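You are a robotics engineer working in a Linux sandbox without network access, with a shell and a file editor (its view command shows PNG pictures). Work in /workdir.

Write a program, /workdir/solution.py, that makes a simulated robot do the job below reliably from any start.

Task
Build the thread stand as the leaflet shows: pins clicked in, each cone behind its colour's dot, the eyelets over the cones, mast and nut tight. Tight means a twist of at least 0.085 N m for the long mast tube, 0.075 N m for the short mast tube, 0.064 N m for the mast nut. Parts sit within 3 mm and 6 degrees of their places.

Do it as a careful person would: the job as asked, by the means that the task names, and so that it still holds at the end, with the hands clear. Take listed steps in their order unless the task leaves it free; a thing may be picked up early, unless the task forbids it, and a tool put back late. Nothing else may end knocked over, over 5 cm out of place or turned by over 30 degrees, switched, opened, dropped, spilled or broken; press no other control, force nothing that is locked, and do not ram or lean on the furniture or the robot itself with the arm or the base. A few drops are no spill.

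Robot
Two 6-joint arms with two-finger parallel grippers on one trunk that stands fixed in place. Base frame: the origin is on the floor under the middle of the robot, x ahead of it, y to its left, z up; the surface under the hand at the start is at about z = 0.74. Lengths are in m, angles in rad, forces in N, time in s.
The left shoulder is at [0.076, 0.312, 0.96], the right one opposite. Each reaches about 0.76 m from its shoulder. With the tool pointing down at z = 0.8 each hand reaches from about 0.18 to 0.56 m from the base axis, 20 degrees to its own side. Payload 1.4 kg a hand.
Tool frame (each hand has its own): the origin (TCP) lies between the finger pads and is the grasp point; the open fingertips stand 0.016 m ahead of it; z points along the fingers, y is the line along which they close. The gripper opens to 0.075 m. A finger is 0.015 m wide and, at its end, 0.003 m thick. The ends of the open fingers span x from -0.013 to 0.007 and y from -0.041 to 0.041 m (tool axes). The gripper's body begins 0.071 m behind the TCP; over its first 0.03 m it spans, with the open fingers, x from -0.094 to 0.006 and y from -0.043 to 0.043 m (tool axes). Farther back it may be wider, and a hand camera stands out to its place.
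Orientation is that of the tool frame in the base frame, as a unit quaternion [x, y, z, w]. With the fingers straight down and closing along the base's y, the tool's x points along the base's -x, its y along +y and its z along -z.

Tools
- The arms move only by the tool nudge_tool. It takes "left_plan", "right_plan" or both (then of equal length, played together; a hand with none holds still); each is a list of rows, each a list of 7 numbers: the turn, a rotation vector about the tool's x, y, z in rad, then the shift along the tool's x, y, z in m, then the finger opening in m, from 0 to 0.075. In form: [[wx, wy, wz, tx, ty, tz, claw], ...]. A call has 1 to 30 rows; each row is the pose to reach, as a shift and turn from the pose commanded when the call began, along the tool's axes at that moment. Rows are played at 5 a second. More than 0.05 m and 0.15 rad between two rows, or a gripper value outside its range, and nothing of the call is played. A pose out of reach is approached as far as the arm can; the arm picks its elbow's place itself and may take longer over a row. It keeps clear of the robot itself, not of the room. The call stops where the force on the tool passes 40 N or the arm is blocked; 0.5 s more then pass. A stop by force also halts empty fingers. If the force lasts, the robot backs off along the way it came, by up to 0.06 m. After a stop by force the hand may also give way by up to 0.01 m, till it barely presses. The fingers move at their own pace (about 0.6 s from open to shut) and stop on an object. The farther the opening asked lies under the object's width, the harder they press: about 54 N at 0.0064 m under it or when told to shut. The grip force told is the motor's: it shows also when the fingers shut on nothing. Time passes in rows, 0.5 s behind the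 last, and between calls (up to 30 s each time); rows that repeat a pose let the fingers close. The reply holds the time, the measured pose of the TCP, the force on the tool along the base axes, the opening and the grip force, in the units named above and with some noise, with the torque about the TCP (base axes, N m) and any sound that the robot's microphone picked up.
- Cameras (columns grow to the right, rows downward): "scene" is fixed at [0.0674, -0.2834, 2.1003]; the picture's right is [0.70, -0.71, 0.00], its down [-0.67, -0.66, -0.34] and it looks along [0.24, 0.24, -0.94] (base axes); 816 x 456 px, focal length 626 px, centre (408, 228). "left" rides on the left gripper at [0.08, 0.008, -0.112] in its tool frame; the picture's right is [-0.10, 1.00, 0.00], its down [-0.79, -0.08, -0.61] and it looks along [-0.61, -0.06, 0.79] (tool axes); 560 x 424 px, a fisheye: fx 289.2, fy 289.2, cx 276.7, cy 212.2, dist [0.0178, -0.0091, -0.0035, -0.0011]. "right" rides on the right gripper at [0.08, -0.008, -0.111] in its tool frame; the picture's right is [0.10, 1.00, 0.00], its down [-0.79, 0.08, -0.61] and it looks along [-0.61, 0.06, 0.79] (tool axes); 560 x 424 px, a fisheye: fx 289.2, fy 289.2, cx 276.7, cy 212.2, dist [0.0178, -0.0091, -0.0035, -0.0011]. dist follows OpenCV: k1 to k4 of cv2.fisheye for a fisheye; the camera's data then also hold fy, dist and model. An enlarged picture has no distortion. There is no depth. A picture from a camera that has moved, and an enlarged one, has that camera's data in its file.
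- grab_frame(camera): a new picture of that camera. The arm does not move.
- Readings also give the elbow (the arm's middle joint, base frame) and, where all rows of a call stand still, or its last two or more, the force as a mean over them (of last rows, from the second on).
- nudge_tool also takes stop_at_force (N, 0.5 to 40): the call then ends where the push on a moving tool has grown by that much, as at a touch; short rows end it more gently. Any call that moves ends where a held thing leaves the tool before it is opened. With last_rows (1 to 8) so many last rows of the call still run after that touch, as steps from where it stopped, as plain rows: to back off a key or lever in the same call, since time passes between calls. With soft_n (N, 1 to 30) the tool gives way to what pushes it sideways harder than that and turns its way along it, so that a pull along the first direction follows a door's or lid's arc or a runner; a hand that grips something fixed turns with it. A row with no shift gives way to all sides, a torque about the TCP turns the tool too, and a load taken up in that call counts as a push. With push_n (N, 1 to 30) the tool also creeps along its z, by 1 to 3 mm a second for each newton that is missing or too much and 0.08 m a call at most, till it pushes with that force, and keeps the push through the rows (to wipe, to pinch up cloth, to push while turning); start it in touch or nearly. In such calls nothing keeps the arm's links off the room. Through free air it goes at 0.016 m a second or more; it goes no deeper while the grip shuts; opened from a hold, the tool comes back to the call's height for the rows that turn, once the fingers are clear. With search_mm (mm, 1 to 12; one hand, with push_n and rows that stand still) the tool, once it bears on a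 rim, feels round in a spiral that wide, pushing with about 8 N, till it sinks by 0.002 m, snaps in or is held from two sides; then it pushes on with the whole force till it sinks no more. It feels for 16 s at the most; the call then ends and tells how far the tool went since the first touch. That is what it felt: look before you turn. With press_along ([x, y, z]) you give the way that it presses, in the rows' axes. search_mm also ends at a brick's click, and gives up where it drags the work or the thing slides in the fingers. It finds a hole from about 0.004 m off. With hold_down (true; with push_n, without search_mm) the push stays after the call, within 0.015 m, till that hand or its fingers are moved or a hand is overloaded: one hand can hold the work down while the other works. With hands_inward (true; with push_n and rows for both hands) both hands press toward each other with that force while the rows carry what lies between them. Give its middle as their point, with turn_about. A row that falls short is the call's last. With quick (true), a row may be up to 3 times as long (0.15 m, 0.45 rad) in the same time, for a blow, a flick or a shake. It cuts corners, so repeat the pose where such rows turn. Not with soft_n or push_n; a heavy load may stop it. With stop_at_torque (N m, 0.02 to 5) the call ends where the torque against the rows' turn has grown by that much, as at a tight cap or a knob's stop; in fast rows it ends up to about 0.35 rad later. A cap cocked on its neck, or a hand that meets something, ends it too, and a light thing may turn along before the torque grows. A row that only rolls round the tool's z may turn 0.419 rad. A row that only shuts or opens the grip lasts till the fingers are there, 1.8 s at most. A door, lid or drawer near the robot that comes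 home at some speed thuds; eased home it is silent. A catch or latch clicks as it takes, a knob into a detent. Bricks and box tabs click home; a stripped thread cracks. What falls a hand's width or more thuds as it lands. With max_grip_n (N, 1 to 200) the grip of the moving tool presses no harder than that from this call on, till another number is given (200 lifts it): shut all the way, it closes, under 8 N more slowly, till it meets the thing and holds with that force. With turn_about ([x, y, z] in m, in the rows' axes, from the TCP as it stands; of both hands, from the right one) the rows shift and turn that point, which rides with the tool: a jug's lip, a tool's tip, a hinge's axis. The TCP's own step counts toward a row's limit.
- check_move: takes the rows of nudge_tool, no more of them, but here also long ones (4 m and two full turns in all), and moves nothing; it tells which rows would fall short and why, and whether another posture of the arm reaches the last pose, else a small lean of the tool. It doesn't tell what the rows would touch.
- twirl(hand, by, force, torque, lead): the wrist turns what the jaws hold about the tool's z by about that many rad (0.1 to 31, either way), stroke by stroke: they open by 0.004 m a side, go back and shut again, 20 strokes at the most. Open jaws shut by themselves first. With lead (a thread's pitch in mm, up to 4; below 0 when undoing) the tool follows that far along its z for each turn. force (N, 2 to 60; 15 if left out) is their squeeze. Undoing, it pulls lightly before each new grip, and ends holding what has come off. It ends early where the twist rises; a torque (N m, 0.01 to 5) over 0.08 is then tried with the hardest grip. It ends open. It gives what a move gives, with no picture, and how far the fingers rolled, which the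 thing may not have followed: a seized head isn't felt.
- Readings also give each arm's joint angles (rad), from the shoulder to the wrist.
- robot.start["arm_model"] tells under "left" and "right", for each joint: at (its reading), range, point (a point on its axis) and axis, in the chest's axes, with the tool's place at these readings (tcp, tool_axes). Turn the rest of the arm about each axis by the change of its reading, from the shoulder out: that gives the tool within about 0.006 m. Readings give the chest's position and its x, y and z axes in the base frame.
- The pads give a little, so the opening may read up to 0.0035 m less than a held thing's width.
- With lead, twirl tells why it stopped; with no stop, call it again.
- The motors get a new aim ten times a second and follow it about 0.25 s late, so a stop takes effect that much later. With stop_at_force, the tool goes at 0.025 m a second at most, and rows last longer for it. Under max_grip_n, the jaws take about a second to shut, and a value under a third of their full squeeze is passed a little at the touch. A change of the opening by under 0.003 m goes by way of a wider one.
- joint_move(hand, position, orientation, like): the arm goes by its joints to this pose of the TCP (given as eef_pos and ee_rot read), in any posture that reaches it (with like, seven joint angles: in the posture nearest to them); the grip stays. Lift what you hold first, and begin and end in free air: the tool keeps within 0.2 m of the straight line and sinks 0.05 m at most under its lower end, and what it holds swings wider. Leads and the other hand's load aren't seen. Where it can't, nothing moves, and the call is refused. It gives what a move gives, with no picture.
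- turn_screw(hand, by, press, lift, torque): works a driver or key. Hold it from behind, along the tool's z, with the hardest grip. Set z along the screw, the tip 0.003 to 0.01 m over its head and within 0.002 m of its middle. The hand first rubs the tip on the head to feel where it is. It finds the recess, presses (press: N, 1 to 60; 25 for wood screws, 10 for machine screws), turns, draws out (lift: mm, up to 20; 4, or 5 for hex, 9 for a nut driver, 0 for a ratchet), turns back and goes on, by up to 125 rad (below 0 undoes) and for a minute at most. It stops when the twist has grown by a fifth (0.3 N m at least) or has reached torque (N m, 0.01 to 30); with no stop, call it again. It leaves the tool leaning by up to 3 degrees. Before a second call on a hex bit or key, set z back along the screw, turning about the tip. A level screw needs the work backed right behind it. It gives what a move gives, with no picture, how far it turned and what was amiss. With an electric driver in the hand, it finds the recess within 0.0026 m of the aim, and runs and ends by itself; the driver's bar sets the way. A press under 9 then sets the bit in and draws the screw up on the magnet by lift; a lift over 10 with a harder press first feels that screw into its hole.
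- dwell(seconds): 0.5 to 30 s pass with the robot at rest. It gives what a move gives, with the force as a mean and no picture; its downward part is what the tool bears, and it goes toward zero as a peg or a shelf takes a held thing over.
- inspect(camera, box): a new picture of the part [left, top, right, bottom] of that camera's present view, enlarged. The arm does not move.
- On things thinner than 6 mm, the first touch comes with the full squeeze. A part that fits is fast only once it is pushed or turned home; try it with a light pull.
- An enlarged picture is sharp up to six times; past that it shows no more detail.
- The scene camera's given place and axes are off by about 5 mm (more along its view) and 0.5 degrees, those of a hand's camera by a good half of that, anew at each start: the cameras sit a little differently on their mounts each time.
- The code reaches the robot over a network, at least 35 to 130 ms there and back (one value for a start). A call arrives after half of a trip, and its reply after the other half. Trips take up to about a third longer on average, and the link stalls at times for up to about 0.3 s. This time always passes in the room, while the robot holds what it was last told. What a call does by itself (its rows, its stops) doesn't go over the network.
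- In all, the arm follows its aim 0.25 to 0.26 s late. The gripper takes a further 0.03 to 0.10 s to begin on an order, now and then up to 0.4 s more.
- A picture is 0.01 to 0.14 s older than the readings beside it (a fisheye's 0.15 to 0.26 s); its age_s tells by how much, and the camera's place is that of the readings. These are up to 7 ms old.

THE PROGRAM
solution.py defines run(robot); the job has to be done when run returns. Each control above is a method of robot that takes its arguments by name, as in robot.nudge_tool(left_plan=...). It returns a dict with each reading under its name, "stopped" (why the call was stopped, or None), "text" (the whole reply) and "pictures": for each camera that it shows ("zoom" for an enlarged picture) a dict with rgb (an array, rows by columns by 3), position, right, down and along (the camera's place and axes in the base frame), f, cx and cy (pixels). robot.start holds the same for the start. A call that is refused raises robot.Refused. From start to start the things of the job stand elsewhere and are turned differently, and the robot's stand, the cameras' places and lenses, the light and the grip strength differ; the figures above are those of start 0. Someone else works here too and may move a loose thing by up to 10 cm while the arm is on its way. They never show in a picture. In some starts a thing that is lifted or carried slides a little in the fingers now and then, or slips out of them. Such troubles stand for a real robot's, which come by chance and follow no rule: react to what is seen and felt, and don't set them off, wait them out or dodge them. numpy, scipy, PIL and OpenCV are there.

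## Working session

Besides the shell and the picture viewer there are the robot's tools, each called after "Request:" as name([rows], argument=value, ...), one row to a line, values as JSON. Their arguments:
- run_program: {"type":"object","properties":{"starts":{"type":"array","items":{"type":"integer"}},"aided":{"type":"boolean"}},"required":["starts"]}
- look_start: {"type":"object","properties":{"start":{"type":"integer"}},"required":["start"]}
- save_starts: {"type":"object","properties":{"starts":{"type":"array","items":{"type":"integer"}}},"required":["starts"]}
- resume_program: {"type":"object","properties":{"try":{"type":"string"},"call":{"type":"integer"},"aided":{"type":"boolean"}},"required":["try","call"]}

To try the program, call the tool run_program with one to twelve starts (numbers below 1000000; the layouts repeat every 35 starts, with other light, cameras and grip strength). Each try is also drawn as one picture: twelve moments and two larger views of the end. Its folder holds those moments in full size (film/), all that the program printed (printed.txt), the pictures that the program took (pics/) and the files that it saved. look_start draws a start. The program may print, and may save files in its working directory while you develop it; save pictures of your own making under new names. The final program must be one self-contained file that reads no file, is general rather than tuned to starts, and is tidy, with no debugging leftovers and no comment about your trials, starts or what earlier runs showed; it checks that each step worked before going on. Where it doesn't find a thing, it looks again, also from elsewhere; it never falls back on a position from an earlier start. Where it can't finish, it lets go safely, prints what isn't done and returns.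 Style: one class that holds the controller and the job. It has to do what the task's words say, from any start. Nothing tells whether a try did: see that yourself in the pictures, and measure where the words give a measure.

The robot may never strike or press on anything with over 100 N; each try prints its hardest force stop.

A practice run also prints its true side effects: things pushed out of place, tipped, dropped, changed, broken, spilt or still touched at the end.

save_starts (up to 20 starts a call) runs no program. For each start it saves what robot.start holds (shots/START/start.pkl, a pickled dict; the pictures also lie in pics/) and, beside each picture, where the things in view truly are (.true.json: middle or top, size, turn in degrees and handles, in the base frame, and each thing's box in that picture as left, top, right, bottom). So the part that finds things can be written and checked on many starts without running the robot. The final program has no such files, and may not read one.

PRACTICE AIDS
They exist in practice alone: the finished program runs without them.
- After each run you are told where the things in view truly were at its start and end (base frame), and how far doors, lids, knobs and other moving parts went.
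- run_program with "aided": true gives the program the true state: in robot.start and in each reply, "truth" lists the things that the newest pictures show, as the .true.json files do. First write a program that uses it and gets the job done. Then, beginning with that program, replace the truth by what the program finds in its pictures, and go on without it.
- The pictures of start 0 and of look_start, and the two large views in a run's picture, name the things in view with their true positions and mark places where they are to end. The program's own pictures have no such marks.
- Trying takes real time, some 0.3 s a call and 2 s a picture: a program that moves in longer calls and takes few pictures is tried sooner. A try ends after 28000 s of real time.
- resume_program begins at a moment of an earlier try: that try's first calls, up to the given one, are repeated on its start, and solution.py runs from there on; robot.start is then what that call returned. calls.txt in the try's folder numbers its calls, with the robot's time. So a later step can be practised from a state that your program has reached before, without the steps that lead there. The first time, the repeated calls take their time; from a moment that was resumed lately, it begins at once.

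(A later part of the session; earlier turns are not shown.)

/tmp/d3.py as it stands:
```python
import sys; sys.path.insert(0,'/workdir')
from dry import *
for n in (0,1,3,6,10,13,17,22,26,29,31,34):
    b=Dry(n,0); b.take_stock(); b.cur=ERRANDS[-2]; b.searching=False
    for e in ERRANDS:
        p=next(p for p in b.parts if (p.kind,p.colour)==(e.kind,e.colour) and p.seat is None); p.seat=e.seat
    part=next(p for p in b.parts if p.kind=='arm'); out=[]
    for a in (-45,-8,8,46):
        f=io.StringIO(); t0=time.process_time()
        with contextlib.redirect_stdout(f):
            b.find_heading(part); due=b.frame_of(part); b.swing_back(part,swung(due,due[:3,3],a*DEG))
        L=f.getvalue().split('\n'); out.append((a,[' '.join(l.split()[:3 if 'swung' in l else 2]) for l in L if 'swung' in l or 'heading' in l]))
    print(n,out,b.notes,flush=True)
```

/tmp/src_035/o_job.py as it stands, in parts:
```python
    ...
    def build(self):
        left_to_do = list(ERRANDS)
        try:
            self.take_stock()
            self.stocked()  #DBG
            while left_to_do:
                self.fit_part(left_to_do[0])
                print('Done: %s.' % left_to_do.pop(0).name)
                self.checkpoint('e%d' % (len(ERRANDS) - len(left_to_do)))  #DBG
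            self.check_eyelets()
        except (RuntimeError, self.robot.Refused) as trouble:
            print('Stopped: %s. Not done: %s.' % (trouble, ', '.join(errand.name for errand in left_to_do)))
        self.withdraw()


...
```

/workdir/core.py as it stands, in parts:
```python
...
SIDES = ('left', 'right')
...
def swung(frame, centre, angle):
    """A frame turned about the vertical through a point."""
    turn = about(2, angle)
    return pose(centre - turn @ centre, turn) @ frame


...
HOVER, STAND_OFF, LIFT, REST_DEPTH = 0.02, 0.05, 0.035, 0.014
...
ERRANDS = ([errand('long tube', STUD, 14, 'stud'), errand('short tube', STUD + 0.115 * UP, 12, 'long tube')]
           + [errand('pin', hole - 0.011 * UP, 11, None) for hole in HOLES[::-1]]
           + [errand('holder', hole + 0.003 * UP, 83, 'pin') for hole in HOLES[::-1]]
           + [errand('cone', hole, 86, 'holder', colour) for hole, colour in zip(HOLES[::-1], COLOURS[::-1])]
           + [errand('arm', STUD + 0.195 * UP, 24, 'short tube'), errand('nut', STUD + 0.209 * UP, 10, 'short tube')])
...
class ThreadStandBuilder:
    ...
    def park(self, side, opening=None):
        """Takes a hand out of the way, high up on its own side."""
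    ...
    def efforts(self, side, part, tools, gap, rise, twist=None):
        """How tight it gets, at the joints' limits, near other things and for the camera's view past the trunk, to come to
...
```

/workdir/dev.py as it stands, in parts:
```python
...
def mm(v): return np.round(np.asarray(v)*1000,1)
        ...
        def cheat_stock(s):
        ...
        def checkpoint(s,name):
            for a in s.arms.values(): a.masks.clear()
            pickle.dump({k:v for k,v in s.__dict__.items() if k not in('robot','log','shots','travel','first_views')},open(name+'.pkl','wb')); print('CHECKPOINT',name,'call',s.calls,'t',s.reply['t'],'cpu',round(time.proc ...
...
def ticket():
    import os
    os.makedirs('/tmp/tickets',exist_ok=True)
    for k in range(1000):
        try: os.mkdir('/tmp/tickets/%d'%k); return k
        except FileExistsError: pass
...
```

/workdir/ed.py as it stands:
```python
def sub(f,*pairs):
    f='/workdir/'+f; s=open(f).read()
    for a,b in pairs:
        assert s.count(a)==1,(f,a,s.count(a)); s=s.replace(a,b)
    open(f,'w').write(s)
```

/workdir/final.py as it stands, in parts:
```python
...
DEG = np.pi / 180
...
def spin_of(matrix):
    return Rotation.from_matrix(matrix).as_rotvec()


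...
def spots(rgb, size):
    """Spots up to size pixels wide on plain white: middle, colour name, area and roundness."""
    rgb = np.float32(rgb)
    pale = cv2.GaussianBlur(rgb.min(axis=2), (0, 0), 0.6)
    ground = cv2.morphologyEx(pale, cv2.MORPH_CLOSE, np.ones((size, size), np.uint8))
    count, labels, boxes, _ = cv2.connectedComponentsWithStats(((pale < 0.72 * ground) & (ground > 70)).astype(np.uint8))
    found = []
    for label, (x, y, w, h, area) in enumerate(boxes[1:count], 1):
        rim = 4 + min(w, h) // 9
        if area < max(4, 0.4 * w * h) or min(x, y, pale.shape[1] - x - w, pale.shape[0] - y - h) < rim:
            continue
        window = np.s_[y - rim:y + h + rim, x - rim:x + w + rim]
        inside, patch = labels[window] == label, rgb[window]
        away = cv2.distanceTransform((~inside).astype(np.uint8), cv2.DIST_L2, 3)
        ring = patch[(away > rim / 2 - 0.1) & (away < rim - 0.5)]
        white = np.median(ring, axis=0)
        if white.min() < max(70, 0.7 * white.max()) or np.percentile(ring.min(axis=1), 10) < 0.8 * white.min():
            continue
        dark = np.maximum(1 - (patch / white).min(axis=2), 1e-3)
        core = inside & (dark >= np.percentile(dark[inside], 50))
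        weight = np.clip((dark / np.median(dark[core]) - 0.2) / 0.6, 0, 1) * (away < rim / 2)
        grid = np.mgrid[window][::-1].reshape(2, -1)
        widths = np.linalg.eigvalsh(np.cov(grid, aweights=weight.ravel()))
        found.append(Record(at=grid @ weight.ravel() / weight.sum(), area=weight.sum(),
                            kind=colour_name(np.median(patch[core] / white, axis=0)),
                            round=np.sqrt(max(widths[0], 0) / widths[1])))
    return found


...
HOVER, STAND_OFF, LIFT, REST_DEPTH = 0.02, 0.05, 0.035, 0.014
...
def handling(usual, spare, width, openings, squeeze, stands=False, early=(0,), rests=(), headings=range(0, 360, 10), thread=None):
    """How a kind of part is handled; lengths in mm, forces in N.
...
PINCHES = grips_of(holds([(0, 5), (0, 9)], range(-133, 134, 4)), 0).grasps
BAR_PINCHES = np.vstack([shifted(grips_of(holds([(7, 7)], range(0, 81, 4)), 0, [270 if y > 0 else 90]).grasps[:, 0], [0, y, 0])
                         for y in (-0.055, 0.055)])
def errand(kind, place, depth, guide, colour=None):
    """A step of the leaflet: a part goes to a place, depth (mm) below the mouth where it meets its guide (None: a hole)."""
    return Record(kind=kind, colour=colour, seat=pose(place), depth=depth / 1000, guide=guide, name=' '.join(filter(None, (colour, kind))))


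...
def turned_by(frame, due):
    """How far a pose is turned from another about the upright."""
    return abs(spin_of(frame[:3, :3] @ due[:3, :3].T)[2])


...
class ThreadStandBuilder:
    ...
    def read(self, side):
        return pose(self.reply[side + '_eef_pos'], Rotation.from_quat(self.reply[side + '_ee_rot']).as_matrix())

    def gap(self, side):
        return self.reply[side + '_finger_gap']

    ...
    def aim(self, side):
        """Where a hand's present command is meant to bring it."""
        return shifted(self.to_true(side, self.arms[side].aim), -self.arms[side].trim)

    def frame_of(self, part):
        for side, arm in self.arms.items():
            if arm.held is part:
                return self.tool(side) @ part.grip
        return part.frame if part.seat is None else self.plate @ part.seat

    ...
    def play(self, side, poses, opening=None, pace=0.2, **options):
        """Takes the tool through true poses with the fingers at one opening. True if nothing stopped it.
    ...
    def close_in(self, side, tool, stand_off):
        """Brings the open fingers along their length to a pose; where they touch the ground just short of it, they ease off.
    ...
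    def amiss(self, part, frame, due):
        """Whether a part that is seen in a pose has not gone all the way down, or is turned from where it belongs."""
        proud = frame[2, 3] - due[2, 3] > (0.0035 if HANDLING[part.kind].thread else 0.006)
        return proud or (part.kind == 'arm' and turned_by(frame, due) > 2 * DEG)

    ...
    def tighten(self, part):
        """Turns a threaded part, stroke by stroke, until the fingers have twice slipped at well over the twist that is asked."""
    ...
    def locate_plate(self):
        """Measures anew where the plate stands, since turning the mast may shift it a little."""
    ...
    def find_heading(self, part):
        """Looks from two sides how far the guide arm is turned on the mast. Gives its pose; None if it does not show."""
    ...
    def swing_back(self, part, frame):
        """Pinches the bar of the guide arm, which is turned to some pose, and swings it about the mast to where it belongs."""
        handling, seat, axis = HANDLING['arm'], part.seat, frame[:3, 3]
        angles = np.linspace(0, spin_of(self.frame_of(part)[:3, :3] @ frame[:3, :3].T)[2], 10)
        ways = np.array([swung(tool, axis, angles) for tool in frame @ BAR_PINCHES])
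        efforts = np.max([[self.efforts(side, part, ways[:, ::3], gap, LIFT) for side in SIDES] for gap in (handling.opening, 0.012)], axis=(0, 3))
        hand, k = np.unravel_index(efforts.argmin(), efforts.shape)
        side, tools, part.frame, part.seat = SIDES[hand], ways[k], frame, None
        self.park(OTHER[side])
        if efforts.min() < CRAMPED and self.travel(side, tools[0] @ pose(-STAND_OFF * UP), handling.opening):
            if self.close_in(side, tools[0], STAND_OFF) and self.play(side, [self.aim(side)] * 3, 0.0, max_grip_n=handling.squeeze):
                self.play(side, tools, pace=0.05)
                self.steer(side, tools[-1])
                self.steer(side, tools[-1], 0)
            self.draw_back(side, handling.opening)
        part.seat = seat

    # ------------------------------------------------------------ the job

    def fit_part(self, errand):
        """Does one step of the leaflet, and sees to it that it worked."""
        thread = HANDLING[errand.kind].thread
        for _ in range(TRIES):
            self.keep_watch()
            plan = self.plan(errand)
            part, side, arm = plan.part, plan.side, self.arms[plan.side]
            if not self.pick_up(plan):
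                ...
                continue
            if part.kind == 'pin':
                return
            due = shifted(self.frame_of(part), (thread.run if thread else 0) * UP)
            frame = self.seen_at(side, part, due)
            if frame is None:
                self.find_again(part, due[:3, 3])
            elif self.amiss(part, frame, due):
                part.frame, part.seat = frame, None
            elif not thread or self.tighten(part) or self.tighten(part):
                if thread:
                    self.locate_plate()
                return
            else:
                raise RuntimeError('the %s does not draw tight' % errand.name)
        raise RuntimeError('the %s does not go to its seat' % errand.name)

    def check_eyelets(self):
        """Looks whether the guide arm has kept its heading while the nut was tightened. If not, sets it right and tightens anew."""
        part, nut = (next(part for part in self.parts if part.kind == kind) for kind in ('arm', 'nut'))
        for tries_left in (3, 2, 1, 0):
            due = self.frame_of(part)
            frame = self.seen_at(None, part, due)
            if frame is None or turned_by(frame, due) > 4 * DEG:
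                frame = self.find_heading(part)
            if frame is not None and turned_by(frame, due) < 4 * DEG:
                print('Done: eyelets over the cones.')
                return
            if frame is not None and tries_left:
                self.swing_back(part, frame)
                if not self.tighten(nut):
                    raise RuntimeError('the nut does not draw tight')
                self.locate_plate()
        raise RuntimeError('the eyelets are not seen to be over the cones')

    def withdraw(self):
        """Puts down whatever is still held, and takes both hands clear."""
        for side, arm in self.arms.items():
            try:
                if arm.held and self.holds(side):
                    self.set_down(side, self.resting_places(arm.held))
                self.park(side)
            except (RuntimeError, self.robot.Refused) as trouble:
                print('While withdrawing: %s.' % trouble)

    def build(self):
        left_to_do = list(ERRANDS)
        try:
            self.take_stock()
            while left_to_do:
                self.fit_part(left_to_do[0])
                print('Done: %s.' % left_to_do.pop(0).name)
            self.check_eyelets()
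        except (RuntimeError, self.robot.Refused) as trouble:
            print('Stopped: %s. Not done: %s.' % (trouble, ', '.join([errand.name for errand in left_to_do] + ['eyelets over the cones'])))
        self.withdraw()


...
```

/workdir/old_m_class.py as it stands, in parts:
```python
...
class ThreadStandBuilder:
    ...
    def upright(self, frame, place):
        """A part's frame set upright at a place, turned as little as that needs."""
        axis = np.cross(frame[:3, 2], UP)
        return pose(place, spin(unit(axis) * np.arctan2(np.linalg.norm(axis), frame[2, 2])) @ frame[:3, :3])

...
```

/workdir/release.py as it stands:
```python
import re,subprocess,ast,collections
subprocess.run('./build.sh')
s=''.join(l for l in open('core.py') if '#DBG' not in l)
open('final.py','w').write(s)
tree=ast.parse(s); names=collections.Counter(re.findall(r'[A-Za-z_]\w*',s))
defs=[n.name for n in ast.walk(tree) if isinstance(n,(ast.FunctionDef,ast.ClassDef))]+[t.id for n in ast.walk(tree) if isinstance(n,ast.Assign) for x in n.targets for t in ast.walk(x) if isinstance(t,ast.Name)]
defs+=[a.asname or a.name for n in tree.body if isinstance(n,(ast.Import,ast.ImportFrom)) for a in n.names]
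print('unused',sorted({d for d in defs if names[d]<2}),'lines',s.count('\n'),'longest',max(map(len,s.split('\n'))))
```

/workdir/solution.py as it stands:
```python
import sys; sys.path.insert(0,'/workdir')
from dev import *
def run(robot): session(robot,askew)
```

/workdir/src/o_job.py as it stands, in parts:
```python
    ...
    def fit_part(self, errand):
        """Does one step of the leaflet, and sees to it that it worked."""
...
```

```bash
cd /workdir; python - <<'E'
from ed import sub
import re
s=open('src/o_job.py').read()
a=s.index("    def check_eyelets(self):"); b=s.index("    def withdraw(self):")
s=s[:a]+s[b:]
open('src/o_job.py','w').write(s)
sub('src/e_kit.py',('''    """How far a pose is turned from another about the upright."""
    return abs(spin_of(frame[:3, :3] @ due[:3, :3].T)[2])''','''    """How far a pose is turned counter-clockwise from another, seen from above."""
    return spin_of(frame[:3, :3] @ due[:3, :3].T)[2]'''))
sub('src/o_job.py',
("turned_by(frame, due) > 2 * DEG)","abs(turned_by(frame, due)) > 2 * DEG)"),
("angles = np.linspace(0, spin_of(self.frame_of(part)[:3, :3] @ frame[:3, :3].T)[2], 10)","angles = np.linspace(0, turned_by(self.frame_of(part), frame), 10)"),
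("""            if self.close_in(side, tools[0], STAND_OFF) and self.play(side, [self.aim(side)] * 3, 0.0, max_grip_n=handling.squeeze):
""","""            shut = self.close_in(side, tools[0], STAND_OFF) and self.play(side, [self.aim(side)] * 3, 0.0, max_grip_n=handling.squeeze)
            if shut and abs(self.gap(side) - BAR_WIDTH) < 0.004:
"""),
("for gap in (handling.opening, 0.012)], axis=(0, 3))","for gap in (handling.opening, BAR_WIDTH)], axis=(0, 3))"),
("""    # ------------------------------------------------------------ the job
""",'''    def align_eyelets(self, tight_nut=None):
        """Sees to it that the eyelets are over the cones. True once they are seen there.
        Under a tight nut the guide arm is swung only clockwise, since the other way would undo the mast."""
        part = next(part for part in self.parts if part.kind == 'arm')
        for tries_left in (3, 2, 1, 0):
            frame = self.find_heading(part)
            if frame is None:
                continue
            turn = turned_by(frame, self.frame_of(part))
            if abs(turn) < (5 if tight_nut else 3) * DEG:
                return True
            if tries_left and (turn > 0 or not tight_nut):
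                print('The guide arm is turned by %.0f degrees.' % (turn / DEG))
                self.swing_back(part, frame)
                if tight_nut and not self.tighten(tight_nut):
                    break
        return False

    def fasten(self, part):
        """Draws a threaded part tight; the nut so that the eyelets stay over the cones."""
        if part.kind == 'nut':
            self.align_eyelets()
        if not (self.tighten(part) or self.tighten(part)):
            raise RuntimeError('the %s does not draw tight' % part.kind)
        self.locate_plate()
        if part.kind == 'nut' and not self.align_eyelets(part):
            raise RuntimeError('the eyelets are not seen to be over the cones')

    # ------------------------------------------------------------ the job
'''),
("""            elif not thread or self.tighten(part) or self.tighten(part):
                if thread:
                    self.locate_plate()
                return
            else:
                raise RuntimeError('the %s does not draw tight' % errand.name)
""","""                continue
            else:
                if thread:
                    self.fasten(part)
                return
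"""),
("""            self.check_eyelets()
""",""),
("""', '.join([errand.name for errand in left_to_do] + ['eyelets over the cones'])))""","""', '.join(errand.name for errand in left_to_do)))"""))
sub('src/o_job.py',("""                part.frame, part.seat = frame, None
                continue
""","""                part.frame, part.seat = frame, None
"""))
sub('src/e_kit.py',("BAR_PINCHES =","BAR_WIDTH = 0.012\nBAR_PINCHES ="))
E
grep -n "turned_by" src/*.py; bash build.sh; python release.py; sed -n '/def find_heading/,$p' final.py
```

```text
src/e_kit.py:84:def turned_by(frame, due):
src/o_job.py:296:        return proud or (part.kind == 'arm' and abs(turned_by(frame, due)) > 2 * DEG)
src/o_job.py:377:        angles = np.linspace(0, turned_by(self.frame_of(part), frame), 10)
src/o_job.py:401:            turn = turned_by(frame, self.frame_of(part))
unused ['__init__'] lines 2368 longest 151
    def find_heading(self, part):
        """Looks from two sides how far the guide arm is turned on the mast. Gives its pose; None if it does not show."""
        due, sights = self.frame_of(part), []
        sweep = carry(due, circle(8, 0.11))
        for _ in range(2):
            side = self.look_at(SIDES, sweep, self.stacked_at(part.seat), [view.pose[:3, 3] for view, _ in sights], (15, 25, 35, 50, 65))
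            if side:
                sights.append(self.sight(side, part, due, sweep))
        fit = max((fit_views(SHAPES['arm'], frame, sights, slides(0.002, 0.002, 0.002) + tilts(0.01, 0.01, 0.06))
                   for frame in swung(due, due[:3, 3], np.arange(-90, 91, 6) * DEG)), key=lambda one: one.share)
        return fit.frame if fit.share > 0.3 else None

    def swing_back(self, part, frame):
        """Pinches the bar of the guide arm, which is turned to some pose, and swings it about the mast to where it belongs."""
        handling, seat, axis = HANDLING['arm'], part.seat, frame[:3, 3]
        angles = np.linspace(0, turned_by(self.frame_of(part), frame), 10)
        ways = np.array([swung(tool, axis, angles) for tool in frame @ BAR_PINCHES])
        efforts = np.max([[self.efforts(side, part, ways[:, ::3], gap, LIFT) for side in SIDES] for gap in (handling.opening, BAR_WIDTH)], axis=(0, 3))
        hand, k = np.unravel_index(efforts.argmin(), efforts.shape)
        side, tools, part.frame, part.seat = SIDES[hand], ways[k], frame, None
        self.park(OTHER[side])
        if efforts.min() < CRAMPED and self.travel(side, tools[0] @ pose(-STAND_OFF * UP), handling.opening):
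            shut = self.close_in(side, tools[0], STAND_OFF) and self.play(side, [self.aim(side)] * 3, 0.0, max_grip_n=handling.squeeze)
            if shut and abs(self.gap(side) - BAR_WIDTH) < 0.004:
                self.play(side, tools, pace=0.05)
                self.steer(side, tools[-1])
                self.steer(side, tools[-1], 0)
            self.draw_back(side, handling.opening)
        part.seat = seat

    def align_eyelets(self, tight_nut=None):
        """Sees to it that the eyelets are over the cones. True once they are seen there.
        Under a tight nut the guide arm is swung only clockwise, since the other way would undo the mast."""
        part = next(part for part in self.parts if part.kind == 'arm')
        for tries_left in (3, 2, 1, 0):
            frame = self.find_heading(part)
            if frame is None:
                continue
            turn = turned_by(frame, self.frame_of(part))
            if abs(turn) < (5 if tight_nut else 3) * DEG:
                return True
            if tries_left and (turn > 0 or not tight_nut):
                print('The guide arm is turned by %.0f degrees.' % (turn / DEG))
                self.swing_back(part, frame)
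                if tight_nut and not self.tighten(tight_nut):
                    break
        return False

    def fasten(self, part):
        """Draws a threaded part tight; the nut so that the eyelets stay over the cones."""
        if part.kind == 'nut':
            self.align_eyelets()
        if not (self.tighten(part) or self.tighten(part)):
            raise RuntimeError('the %s does not draw tight' % part.kind)
        self.locate_plate()
        if part.kind == 'nut' and not self.align_eyelets(part):
            raise RuntimeError('the eyelets are not seen to be over the cones')

    # ------------------------------------------------------------ the job

    def fit_part(self, errand):
        """Does one step of the leaflet, and sees to it that it worked."""
        thread = HANDLING[errand.kind].thread
        for _ in range(TRIES):
            self.keep_watch()
            plan = self.plan(errand)
            part, side, arm = plan.part, plan.side, self.arms[plan.side]
            if not self.pick_up(plan):
                continue
            if self.holds(side) and not plan.stages:
                self.mount(side, errand)
            if arm.held and self.holds(side):
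                self.set_down(side, itertools.chain(plan.stages, self.resting_places(part)))
            if arm.held:
                print('The %s has slipped out of the hand.' % errand.name)
            if arm.held or plan.rough or lies(self.frame_of(part)):
                place, arm.held = self.frame_of(part)[:3, 3], None
                self.find_again(part, place)
            if part.seat is None:
                continue
            if part.kind == 'pin':
                return
            due = shifted(self.frame_of(part), (thread.run if thread else 0) * UP)
            frame = self.seen_at(side, part, due)
            if frame is None:
                self.find_again(part, due[:3, 3])
            elif self.amiss(part, frame, due):
                part.frame, part.seat = frame, None
            else:
                if thread:
                    self.fasten(part)
                return
        raise RuntimeError('the %s does not go to its seat' % errand.name)

    def withdraw(self):
        """Puts down whatever is still held, and takes both hands clear."""
        for side, arm in self.arms.items():
            try:
                if arm.held and self.holds(side):
                    self.set_down(side, self.resting_places(arm.held))
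                self.park(side)
            except (RuntimeError, self.robot.Refused) as trouble:
                print('While withdrawing: %s.' % trouble)

    def build(self):
        left_to_do = list(ERRANDS)
        try:
            self.take_stock()
            while left_to_do:
                self.fit_part(left_to_do[0])
                print('Done: %s.' % left_to_do.pop(0).name)
        except (RuntimeError, self.robot.Refused) as trouble:
            print('Stopped: %s. Not done: %s.' % (trouble, ', '.join(errand.name for errand in left_to_do)))
        self.withdraw()


def run(robot):
    ThreadStandBuilder(robot).build()
```

```bash
cd /workdir; python - <<'E'
from ed import sub
sub('src/o_job.py',("""        efforts = np.max([[self.efforts(side, part, ways[:, ::3], gap, LIFT) for side in SIDES] for gap in (handling.opening, BAR_WIDTH)], axis=(0, 3))
""","""        efforts = np.array([[self.efforts(side, part, ways[:, ::3], gap, LIFT) for gap in (handling.opening, BAR_WIDTH)]
                            for side in SIDES]).max(axis=(1, 3))
"""))
E
bash build.sh; python release.py; python dry.py 3 22; python /tmp/d3.py | head -3; rm -rf /tmp/tickets; cat >> dev.py <<'E'
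def askew2(b):
    b.cheat_stock(); fasten=b.fasten; a=[-25,-7,20,6][ticket()%4]
    yaws=lambda:[(t['name'][:6],t['yaw'],t['tilt'],mm(t['centre']).tolist()) for t in b.truth if t['centre'][2]>0.82 and 'cone' not in t['name']]
    def crooked(p):
        if p.kind=='nut':
            part=next(p for p in b.parts if p.kind=='arm'); seat=part.seat
            print('ASKEW',a,yaws()); F=b.frame_of(part); part.seat=swung(seat,seat[:3,3],a*DEG); b.swing_back(part,F)
            for s in SIDES: b.park(s)
            part.seat=seat
        fasten(p)
    b.fasten=crooked
    for k in (0,1,14,15): b.fit_part(ERRANDS[k]); print('DONE',k); b.checkpoint('d%d'%k)
    print(yaws()); b.withdraw()
E
sed -i 's/askew/askew2/' solution.py; cat solution.py
```

```text
unused ['__init__'] lines 2369 longest 150
3 cpu 11 t 1309 calls 779 pics 89 [] ['Stopped: the eyelets are not seen to be over the cones. Not done: nut.']
22 cpu 14 t 1310 calls 790 pics 89 ['noway:holder/go_to_best', 'nolook:holder1', 'rough:holder', 'again'] ['Stopped: the eyelets are not seen to be over the cones. Not done: nut.']
0 [(-45, ['heading 2']), (-8, ['heading 2']), (8, ['heading 2']), (46, ['heading 2'])] []
1 [(-45, ['heading 2']), (-8, ['heading 2']), (8, ['heading 2']), (46, ['heading 2'])] []
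3 [(-45, ['heading 2']), (-8, ['heading 2']), (8, ['heading 2']), (46, ['heading 2'])] []
import sys; sys.path.insert(0,'/workdir')
from dev import *
def run(robot): session(robot,askew2)Traceback (most recent call last):
  File "/tmp/d3.py", line 13, in <module>
    print(n,out,b.notes,flush=True)
    ~~~~~^^^^^^^^^^^^^^^^^^^^^^^^^^
BrokenPipeError: [Errno 32] Broken pipe
Exception ignored on flushing sys.stdout:
BrokenPipeError: [Errno 32] Broken pipe
```

Request:
run_program(starts=[561,582,594], aided=true)

```text
start 561: the program ran to its end; ended at 318 s after 162 calls; force stops 0; side effects: none; picture: runs/038_start561/film.png
truly, at the start (base frame, m): cone holder middle [0.298, 0.25, 0.763], turned -159.0 degrees; cone holder middle [0.319, 0.034, 0.768], turned -150.0 degrees; cone holder middle [0.297, 0.163, 0.762], turned 140.0 degrees; cone holder middle [0.513, 0.318, 0.757], turned 78.0 degrees; overlock cone middle [0.45, -0.295, 0.801], turned -90.0 degrees; overlock cone middle [0.365, -0.21, 0.801], turned -90.0 degrees; overlock cone middle [0.365, -0.295, 0.801], turned -90.0 degrees; overlock cone middle [0.45, -0.21, 0.801], turned -90.0 degrees; thread guide arm middle [0.387, -0.03, 0.766], turned -90.0 degrees; spool pin middle [0.51, 0.15, 0.801], turned -90.0 degrees; spool pin middle [0.51, 0.198, 0.801], turned -90.0 degrees; spool pin middle [0.56, 0.174, 0.801], turned -90.0 degrees; spool pin middle [0.56, 0.222, 0.801], turned -90.0 degrees; long mast tube middle [0.55, -0.21, 0.814], turned -90.0 degrees; short mast tube middle [0.55, -0.28, 0.803], turned -90.0 degrees; mast nut middle [0.58, 0.25, 0.758], turned -90.0 degrees
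truly, at the end (base frame, m): cone holder middle [0.298, 0.25, 0.763], turned -159.0 degrees; cone holder middle [0.319, 0.034, 0.768], turned -150.0 degrees; cone holder middle [0.297, 0.163, 0.762], turned 140.0 degrees; cone holder middle [0.513, 0.318, 0.757], turned 78.0 degrees; overlock cone middle [0.45, -0.295, 0.801], turned -90.0 degrees; overlock cone middle [0.365, -0.21, 0.801], turned -90.0 degrees; overlock cone middle [0.365, -0.295, 0.801], turned -90.0 degrees; overlock cone middle [0.45, -0.21, 0.801], turned -90.0 degrees; thread guide arm middle [0.387, -0.03, 0.766], turned -90.0 degrees; spool pin middle [0.51, 0.15, 0.801], turned -90.0 degrees; spool pin middle [0.51, 0.198, 0.801], turned -90.0 degrees; spool pin middle [0.56, 0.174, 0.801], turned -90.0 degrees; spool pin middle [0.56, 0.222, 0.801], turned -90.0 degrees; long mast tube middle [0.548, -0.03, 0.833], turned -85.0 degrees; short mast tube middle [0.55, -0.28, 0.803], turned -90.0 degrees; mast nut middle [0.58, 0.25, 0.758], turned -90.0 degrees

start 582: the program ran to its end; ended at 302 s after 158 calls; force stops 0; side effects: none; picture: runs/038_start582/film.png
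truly, at the start (base frame, m): cone holder middle [0.47, 0.327, 0.757], turned -113.0 degrees; cone holder middle [0.508, 0.235, 0.757], turned 31.0 degrees; cone holder middle [0.184, 0.301, 0.764], turned -23.0 degrees; cone holder middle [0.406, 0.308, 0.762], turned 75.0 degrees; overlock cone middle [0.3, -0.295, 0.801], turned -90.0 degrees; overlock cone middle [0.215, -0.21, 0.801], turned -90.0 degrees; overlock cone middle [0.215, -0.295, 0.801], turned -90.0 degrees; overlock cone middle [0.3, -0.21, 0.801], turned -90.0 degrees; thread guide arm middle [0.237, -0.03, 0.766], turned -90.0 degrees; spool pin middle [0.36, 0.15, 0.801], turned -90.0 degrees; spool pin middle [0.36, 0.198, 0.801], turned -90.0 degrees; spool pin middle [0.41, 0.174, 0.801], turned -90.0 degrees; spool pin middle [0.41, 0.222, 0.801], turned -90.0 degrees; long mast tube middle [0.4, -0.21, 0.814], turned -90.0 degrees; short mast tube middle [0.4, -0.28, 0.803], turned -90.0 degrees; mast nut middle [0.43, 0.25, 0.758], turned -90.0 degrees
truly, at the end (base frame, m): cone holder middle [0.47, 0.327, 0.757], turned -113.0 degrees; cone holder middle [0.508, 0.235, 0.757], turned 31.0 degrees; cone holder middle [0.184, 0.301, 0.764], turned -23.0 degrees; cone holder middle [0.406, 0.308, 0.762], turned 75.0 degrees; overlock cone middle [0.3, -0.295, 0.801], turned -90.0 degrees; overlock cone middle [0.215, -0.21, 0.801], turned -90.0 degrees; overlock cone middle [0.215, -0.295, 0.801], turned -90.0 degrees; overlock cone middle [0.3, -0.21, 0.801], turned -90.0 degrees; thread guide arm middle [0.237, -0.03, 0.766], turned -90.0 degrees; spool pin middle [0.36, 0.15, 0.801], turned -90.0 degrees; spool pin middle [0.36, 0.198, 0.801], turned -90.0 degrees; spool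 pin middle [0.41, 0.174, 0.801], turned -90.0 degrees; spool pin middle [0.41, 0.222, 0.801], turned -90.0 degrees; long mast tube middle [0.398, -0.03, 0.833], turned -80.0 degrees; short mast tube middle [0.4, -0.28, 0.803], turned -90.0 degrees; mast nut middle [0.43, 0.25, 0.758], turned -90.0 degrees

start 594: the program ran to its end; ended at 326 s after 163 calls; force stops 0; side effects: none; picture: runs/038_start594/film.png
truly, at the start (base frame, m): cone holder middle [0.508, 0.392, 0.757], turned -87.0 degrees; cone holder middle [0.38, 0.318, 0.768], turned -116.0 degrees; cone holder middle [0.45, 0.376, 0.757], turned 72.0 degrees; cone holder middle [0.293, 0.207, 0.762], turned -179.0 degrees; overlock cone middle [0.45, -0.245, 0.801], turned -90.0 degrees; overlock cone middle [0.365, -0.16, 0.801], turned -90.0 degrees; overlock cone middle [0.351, -0.246, 0.801], turned 105.0 degrees; overlock cone middle [0.45, -0.16, 0.801], turned -90.0 degrees; thread guide arm middle [0.387, 0.02, 0.766], turned -90.0 degrees; spool pin middle [0.51, 0.2, 0.801], turned -90.0 degrees; spool pin middle [0.51, 0.248, 0.801], turned -90.0 degrees; spool pin middle [0.56, 0.224, 0.801], turned -90.0 degrees; spool pin middle [0.56, 0.272, 0.801], turned -90.0 degrees; long mast tube middle [0.55, -0.16, 0.814], turned -90.0 degrees; short mast tube middle [0.55, -0.23, 0.803], turned -90.0 degrees; mast nut middle [0.58, 0.3, 0.758], turned -90.0 degrees
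truly, at the end (base frame, m): cone holder middle [0.508, 0.392, 0.757], turned -87.0 degrees; cone holder middle [0.38, 0.318, 0.768], turned -116.0 degrees; cone holder middle [0.45, 0.376, 0.757], turned 72.0 degrees; cone holder middle [0.292, 0.207, 0.762], turned -179.0 degrees; overlock cone middle [0.45, -0.245, 0.801], turned -90.0 degrees; overlock cone middle [0.365, -0.16, 0.801], turned -90.0 degrees; overlock cone middle [0.351, -0.246, 0.801], turned 105.0 degrees; overlock cone middle [0.45, -0.16, 0.801], turned -90.0 degrees; thread guide arm middle [0.387, 0.02, 0.766], turned -90.0 degrees; spool pin middle [0.51, 0.2, 0.801], turned -90.0 degrees; spool pin middle [0.51, 0.248, 0.801], turned -90.0 degrees; spool pin middle [0.56, 0.224, 0.801], turned -90.0 degrees; spool pin middle [0.56, 0.272, 0.801], turned -90.0 degrees; long mast tube middle [0.548, 0.021, 0.833], turned -100.0 degrees; short mast tube middle [0.55, -0.23, 0.803], turned -90.0 degrees; mast nut middle [0.58, 0.3, 0.758], turned -90.0 degrees
```

```bash
cd /workdir; cat solution.py; tail -n 30 runs/038_start561/out.txt; cat dev.py
```

```text
import sys; sys.path.insert(0,'/workdir')
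from dev import *
def run(robot): session(robot,askew2)
   feed 13.0 [ 0.2 -0.2 14.3] [0.3 0.4] [0.2, 0.0, 0.2] [1.8 2.  0.9]
   feed 11.0 [ 0.7  0.1 13.1] [0.2 0.4] [0.1, 0.1, 0.1] [1.8 2.  0.9]
   feed 9.0 [-0.7 -0.5 10.6] [0.4 0.5] [1.6, 0.3, 0.3] [1.8 2.  0.9]
   feed 2.0 [-0.4  0.3  5.4] [0.6 0.2] [0.9, 0.8, 1.2] [1.8 2.  0.9]
  seen right [0.2 0.7 1.1] [ 0.6  0.2 -0. ] 0.67 146 TRUE [-2.   0.   0.5] tilt 0 yaw -130
  tighten right 17 [ 0.2  2.1 -0.3] 0.61 TRUE [-2.   0.   4.5] tilt 0 yaw -130
   stroke 17 15.8 43.1 0.03 [-4.0, -4.1, -0.2] [-2.2  1.1 -0.9] [ 0.5  0.6 -2.2] twist 0.05 [('long m', 112.0)]
   stroke 17 16.2 42.0 0.04 [-3.1, -3.0, 0.2] [-0.9  0.3 -3.5] [-0.4  0.3 -1.7] twist -0.03 [('long m', -7.0)]
   stroke 17 15.9 41.6 0.04 [-4.4, -3.8, -0.4] [-0.2  0.1 -3.3] [-1.  -0.2 -1.8] twist 0.01 [('long m', -127.0)]
   stroke 17 16.0 41.7 -0.01 [-4.7, -3.6, 1.0] [ 0.5 -0.9  0.5] [-1.2 -0.4 -1.8] twist -0.03 [('long m', 114.0)]
   stroke 17 16.1 41.4 0.02 [-4.9, -3.3, -0.2] [-0.6  0.2 -1.3] [-1.1 -0.3 -1.8] twist 0.00 [('long m', -5.0)]
   stroke 17 15.9 41.3 0.05 [-3.0, -3.8, -0.4] [-0.9 -0.1 -3.1] [-1.6 -0.5 -2. ] twist 0.03 [('long m', -125.0)]
   stroke 17 16.0 40.3 0.05 [-4.5, -4.0, 0.1] [-0.3 -0.2  0.7] [-1.3 -0.5 -1.9] twist 0.05 [('long m', 116.0)]
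   stroke 17 15.8 42.1 0.02 [1.3, -0.6, -0.1] [-0.6  0.2 -1.2] [-1.5 -0.7 -1.7] twist 0.00 [('long m', -3.0)]
   stroke 16 15.9 42.5 0.26 [-3.1, -2.5, -0.6] [-1.  -0.2  0.7] [-1.6 -0.7 -1.7] twist 0.24 [('long m', -85.0)]
   stroke 6 16.0 42.8 0.35 [1.8, 0.0, -0.1] [ 0.4  1.5 -3.1] [-1.5 -0.7 -1.9] twist 0.34 [('long m', -85.0)]
The long tube has borne a twist of 0.34 N m.
  plate right 7 [ 0.7 -0.7 -0. ] -0.03
DONE 0
Traceback (most recent call last):
  File "/workdir/dev.py", line 67, in session
    try: fn(b)
         ~~^^^
  File "/workdir/dev.py", line 159, in askew2
    for k in (0,1,14,15): b.fit_part(ERRANDS[k]); print('DONE',k); b.checkpoint('d%d'%k)
                                                                   ~~~~~~~~~~~~^^^^^^^^^
  File "/workdir/dev.py", line 60, in checkpoint
    pickle.dump({k:v for k,v in s.__dict__.items() if k not in('robot','log','shots','travel','first_views')},open(name+'.pkl','wb')); print('CHECKPOINT',name,'call',s.calls,'t',s.reply['t'],'cpu',round(time.process_time()))
    ~~~~~~~~~~~^^^^^^^^^^^^^^^^^^^^^^^^^^^^^^^^^^^^^^^^^^^^^^^^^^^^^^^^^^^^^^^^^^^^^^^^^^^^^^^^^^^^^^^^^^^^^^^^^^^^^^^^^^^^^^^^^^^^^^
AttributeError: Can't get local object 'askew2.<locals>.crooked'
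import pickle,time,sys,traceback,copy
import numpy as np
from core import *
import core
np.set_printoptions(precision=4,suppress=True,linewidth=200)
KIND={'cone holder':'holder','overlock cone':'cone','thread guide arm':'arm','spool pin':'pin','long mast tube':'long tube','short mast tube':'short tube','mast nut':'nut'}
def mm(v): return np.round(np.asarray(v)*1000,1)
def slim(v):
    d={k:x for k,x in v.__dict__.items() if k not in('maps','rgb','free','past_hand')}; d['whole']=hasattr(v,'free')
    return d
def logged(cls):
    class Dev(cls):
        def __init__(s,robot,resume=None):
            s.log=[]; s.shots=[]; s.calls=0; s.truth=[]
            if resume:
                s.__dict__.update(pickle.load(open('/workdir/runs/'+resume+'.pkl','rb'))); s.robot=robot
                if 'left_eef_pos' in robot.start: s.reply=robot.start
                for k,a in s.arms.items():
                    if max(np.divide(apart(a.aim,s.read(k)),(0.008,0.08)))>1: print('resync',k,apart(a.aim,s.read(k))); a.aim=s.read(k)
            else:
                super().__init__(robot); s.start0={k:v for k,v in robot.start.items()}
                lt=[t for t in robot.start.get('truth',[]) if t['name']=='long mast tube']
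                s.O=np.array([lt[0]['centre'][0]-0.045,lt[0]['centre'][1]+0.18,0.769]) if lt else None
        def call(s,name,**a):
            r=super().call(name,**a); s.calls+=1; s.log.append((name,a,{k:v for k,v in r.items() if k!='pictures'}))
            if r.get('truth'): s.truth=r['truth']
            if r.get('stopped') and 'torque grew' not in r['stopped']: print('   !! call',s.calls,'t',r.get('t'),r['stopped'][:200])
            for l in r['text'].split('\n'):
                if 'out of reach' in l: print('   !! call',s.calls,l[:220])
            if r.get('heard'): print('   heard',r['heard'],'call',s.calls)
            return r
        def take(s,side,box=None):
            v=super().take(side,box); v.n=s.calls; v.truth=s.truth
            v.state=copy.deepcopy(dict(parts=s.parts,plate=s.plate,held={k:[i for i,p in enumerate(s.parts) if p is a.held] for k,a in s.arms.items()})); v.reply={k:x for k,x in s.reply.items() if k not in('pictures','text','truth')}
            s.shots.append(slim(v)); return v
        def tr(s,part,frame):
            c=[t for t in s.truth if KIND.get(t['name'])==part.kind]
            if not c or s.O is None: return ''
            m=carry(frame,SHAPES[part.kind].middle); t=min(c,key=lambda t:np.linalg.norm(np.array(t['centre'])-s.O-m))
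            return 'TRUE %s tilt %d yaw %d'%(mm(np.array(t['centre'])-s.O-m),t['tilt'],t['yaw'])
        PEEK=False
        def peek(s,side,part):
            if s.PEEK:
                F=s.frame_of(part); s.sight(side,part,F,[F[:3,3]-0.012*UP]); print('   peek',s.calls,mm(carry(F,SHAPES[part.kind].middle)),s.tr(part,F))
        def cheat_stock(s):
            views=[]
            for side in SIDES: s.park(OTHER[side]); views+=s.calibrate(side)
            s.find_trunk(); s.first_views=views=s.survey(table_cells(0.04),views,times=3,learn=True); edge=find_leaflet(views)
            if edge is not None: s.leaflet=carry(edge,LEAFLET/1000)
            import fake
            s.T=s.start0['truth']; roots={k:a.root for k,a in s.arms.items()}; lf=s.leaflet
            s.T=max([s.start0['truth']]+[v['truth'] for v in s.shots],key=len); fake.stock(s,0,0); s.leaflet=lf
            for k,a in s.arms.items(): a.root=roots[k]
        def stocked(s):
            print('STOCK t',s.reply['t'],'cpu',round(time.process_time()),'leaflet',mm(s.leaflet[:2,:2]).tolist())
            for p in s.parts[1:]: print('   ',p.kind,p.colour or '',mm(p.frame[:3,3]),p.frame[:3,2].round(2),s.tr(p,p.frame))
            s.checkpoint('e0')
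        def checkpoint(s,name):
            for a in s.arms.values(): a.masks.clear()
            pickle.dump({k:v for k,v in s.__dict__.items() if k not in('robot','log','shots','travel','first_views')},open(name+'.pkl','wb')); print('CHECKPOINT',name,'call',s.calls,'t',s.reply['t'],'cpu',round(time.process_time()))
        def dump(s):
            pickle.dump(dict(base=s.base,start=s.start0,log=s.log,views=s.shots,parts=s.parts,arms={k:{a:b for a,b in v.__dict__.items() if a not in('lens','masks')} for k,v in s.arms.items()}),open('log.pkl','wb'))
    return Dev
def session(robot,fn,resume=None):
    b=logged(ThreadStandBuilder)(robot,resume)
    f=open('out.txt','w',buffering=1); sys.stdout=f
    try: fn(b)
    except Exception: traceback.print_exc(file=f)
    finally: b.dump(); f.close(); sys.stdout=sys.__stdout__

def toss(b,side,way,k):
    "plays a way with the fingers opening from row k on"
    arm=b.arms[side]; rows=[]
    for ends in itertools.pairwise([arm.aim,*b.commands(side,way)]):
        (distance, angle), swing = apart(*ends), np.ptp(backward(arm.links, np.array(ends))[0][:, :4], axis=0).max()
        count = max(1, int(np.ceil(max(distance / 0.049, angle / 0.147, min(swing, 1) / 0.2))))
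        rows.extend(between(*ends, np.arange(1, count + 1) / count))
    rows=rows[:18]; k=min(k,len(rows)-1); plan=b.rows(side,rows,0.0); plan[k:,6]=HANDLING[arm.held.kind].opening+0.01
    b.call('nudge_tool',**{side+'_plan':plan.tolist()}); arm.aim=b.read(side); arm.opening=plan[-1,6]; return len(rows),k
def drop_data(b,seed,kinds):
    b.cheat_stock(); rnd=np.random.default_rng(seed); dropped=[]
    for e in [ERRANDS[k] for k in kinds]:
        try:
            plan=b.plan(e); side,part=plan.side,plan.part
            b.find_again=lambda *a:None
            if not b.pick_up(plan): continue
            g=b.spun_grasps(part); ef=b.seat_efforts(side,part,e,g[None])[0][0]; goal=shifted(e.seat,(e.depth+HOVER)*UP)@g[ef.argmin()]
            way=b.way_to(side,goal,0.02) or [shifted(b.aim(side),0.05*UP)]
            r=toss(b,side,way,int(rnd.integers(0,9))); print('drop',e.name,r); b.arms[side].held=None; part.frame=None; dropped.append(part)
            b.park(side,OPEN)
        except RuntimeError as x: print('fail',x)
    b.searching=True; print('SURVEY from view',len(b.shots)); views=b.survey(table_cells(0.04),times=4); print('SURVEY to view',len(b.shots))
    T={}
    for v in views:
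        for t in v.truth:
            if t['name'] in KIND: T[(t['name'],tuple(np.round(t['centre'],2)))]=t
    for t in T.values():
        c=np.array(t['centre'])-b.O; k=KIND[t['name']]
        if all(np.linalg.norm(carry(F,sh.middle)-c)>0.012 for sh,F in b.known()):
            print('LOST',k,mm(c),t['tilt'],t['yaw'],'view',len(b.shots)); eyes=[]; sides=SIDES
            if c[2]<-0.1: continue
            for _ in range(3):
                side=b.look_at(sides,c+circle(4,0.03),(),eyes)
                if side: sides=[side]; eyes.append(b.take(side).pose[:3,3]); b.zoom(side,c+circle(8,0.065))

def with_drops(b,seed,order,drops,stock=True):
    "does some errands; in those of drops the part is let fall during its first travel"
    if stock: b.cheat_stock(); b.checkpoint('e0')
    rnd=np.random.default_rng(seed); travel=b.travel; todo=set(); cur=[None]
    def dropping(side,goal,opening=None):
        if b.arms[side].held is not None and cur[0] in todo:
            way=b.way_to(side,goal,b.gap(side))
            if way:
                todo.discard(cur[0]); r=toss(b,side,way,int(rnd.integers(2,7))); print('DROP',r,'call',b.calls)
                b.play(side,[b.aim(side)]*2,0.0); b.slipped=True; return False
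        return travel(side,goal,opening)
    b.travel=dropping; todo.update(drops)
    for k in order:
        cur[0]=k
        try: b.fit_part(ERRANDS[k]); print('DONE',ERRANDS[k].name)
        except RuntimeError as x:
            print('Stopped',x); b.withdraw(); b.searching=False
            for p in b.missing(): b.parts.remove(p) if False else None
            b.parts=[p for p in b.parts if p.frame is not None]
        b.checkpoint('d%d'%k)
    b.withdraw()
def ticket():
    import os
    os.makedirs('/tmp/tickets',exist_ok=True)
    for k in range(1000):
        try: os.mkdir('/tmp/tickets/%d'%k); return k
        except FileExistsError: pass
def askew(b):
    b.cheat_stock(); b.checkpoint('e0')
    for s in SIDES: print(s,(b.arms[s].fit/FIT_SPREAD).round(1))
    for k in (0,1,14,15): b.fit_part(ERRANDS[k]); print('DONE',k); b.checkpoint('d%d'%k)
    yaws=lambda:[(t['name'][:6],t['yaw'],t['tilt'],mm(t['centre']).tolist()) for t in b.truth if t['centre'][2]>0.82 and 'cone' not in t['name']]
    b.check_eyelets(); print(yaws())
    part=next(p for p in b.parts if p.kind=='arm'); seat=part.seat
    for a in [(40,-12),(-30,10),(10,-8),(-10,25)][ticket()%4]:
        print('ASKEW',a); F=b.frame_of(part); part.seat=swung(seat,seat[:3,3],a*DEG); b.swing_back(part,F)
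        for s in SIDES: b.park(s)
        part.seat=seat
        try: b.check_eyelets()
        except RuntimeError as x: print('Stopped',x)
        print(yaws())
    b.withdraw()
def askew2(b):
    b.cheat_stock(); fasten=b.fasten; a=[-25,-7,20,6][ticket()%4]
    yaws=lambda:[(t['name'][:6],t['yaw'],t['tilt'],mm(t['centre']).tolist()) for t in b.truth if t['centre'][2]>0.82 and 'cone' not in t['name']]
    def crooked(p):
        if p.kind=='nut':
            part=next(p for p in b.parts if p.kind=='arm'); seat=part.seat
            print('ASKEW',a,yaws()); F=b.frame_of(part); part.seat=swung(seat,seat[:3,3],a*DEG); b.swing_back(part,F)
            for s in SIDES: b.park(s)
            part.seat=seat
        fasten(p)
    b.fasten=crooked
    for k in (0,1,14,15): b.fit_part(ERRANDS[k]); print('DONE',k); b.checkpoint('d%d'%k)
    print(yaws()); b.withdraw()
```

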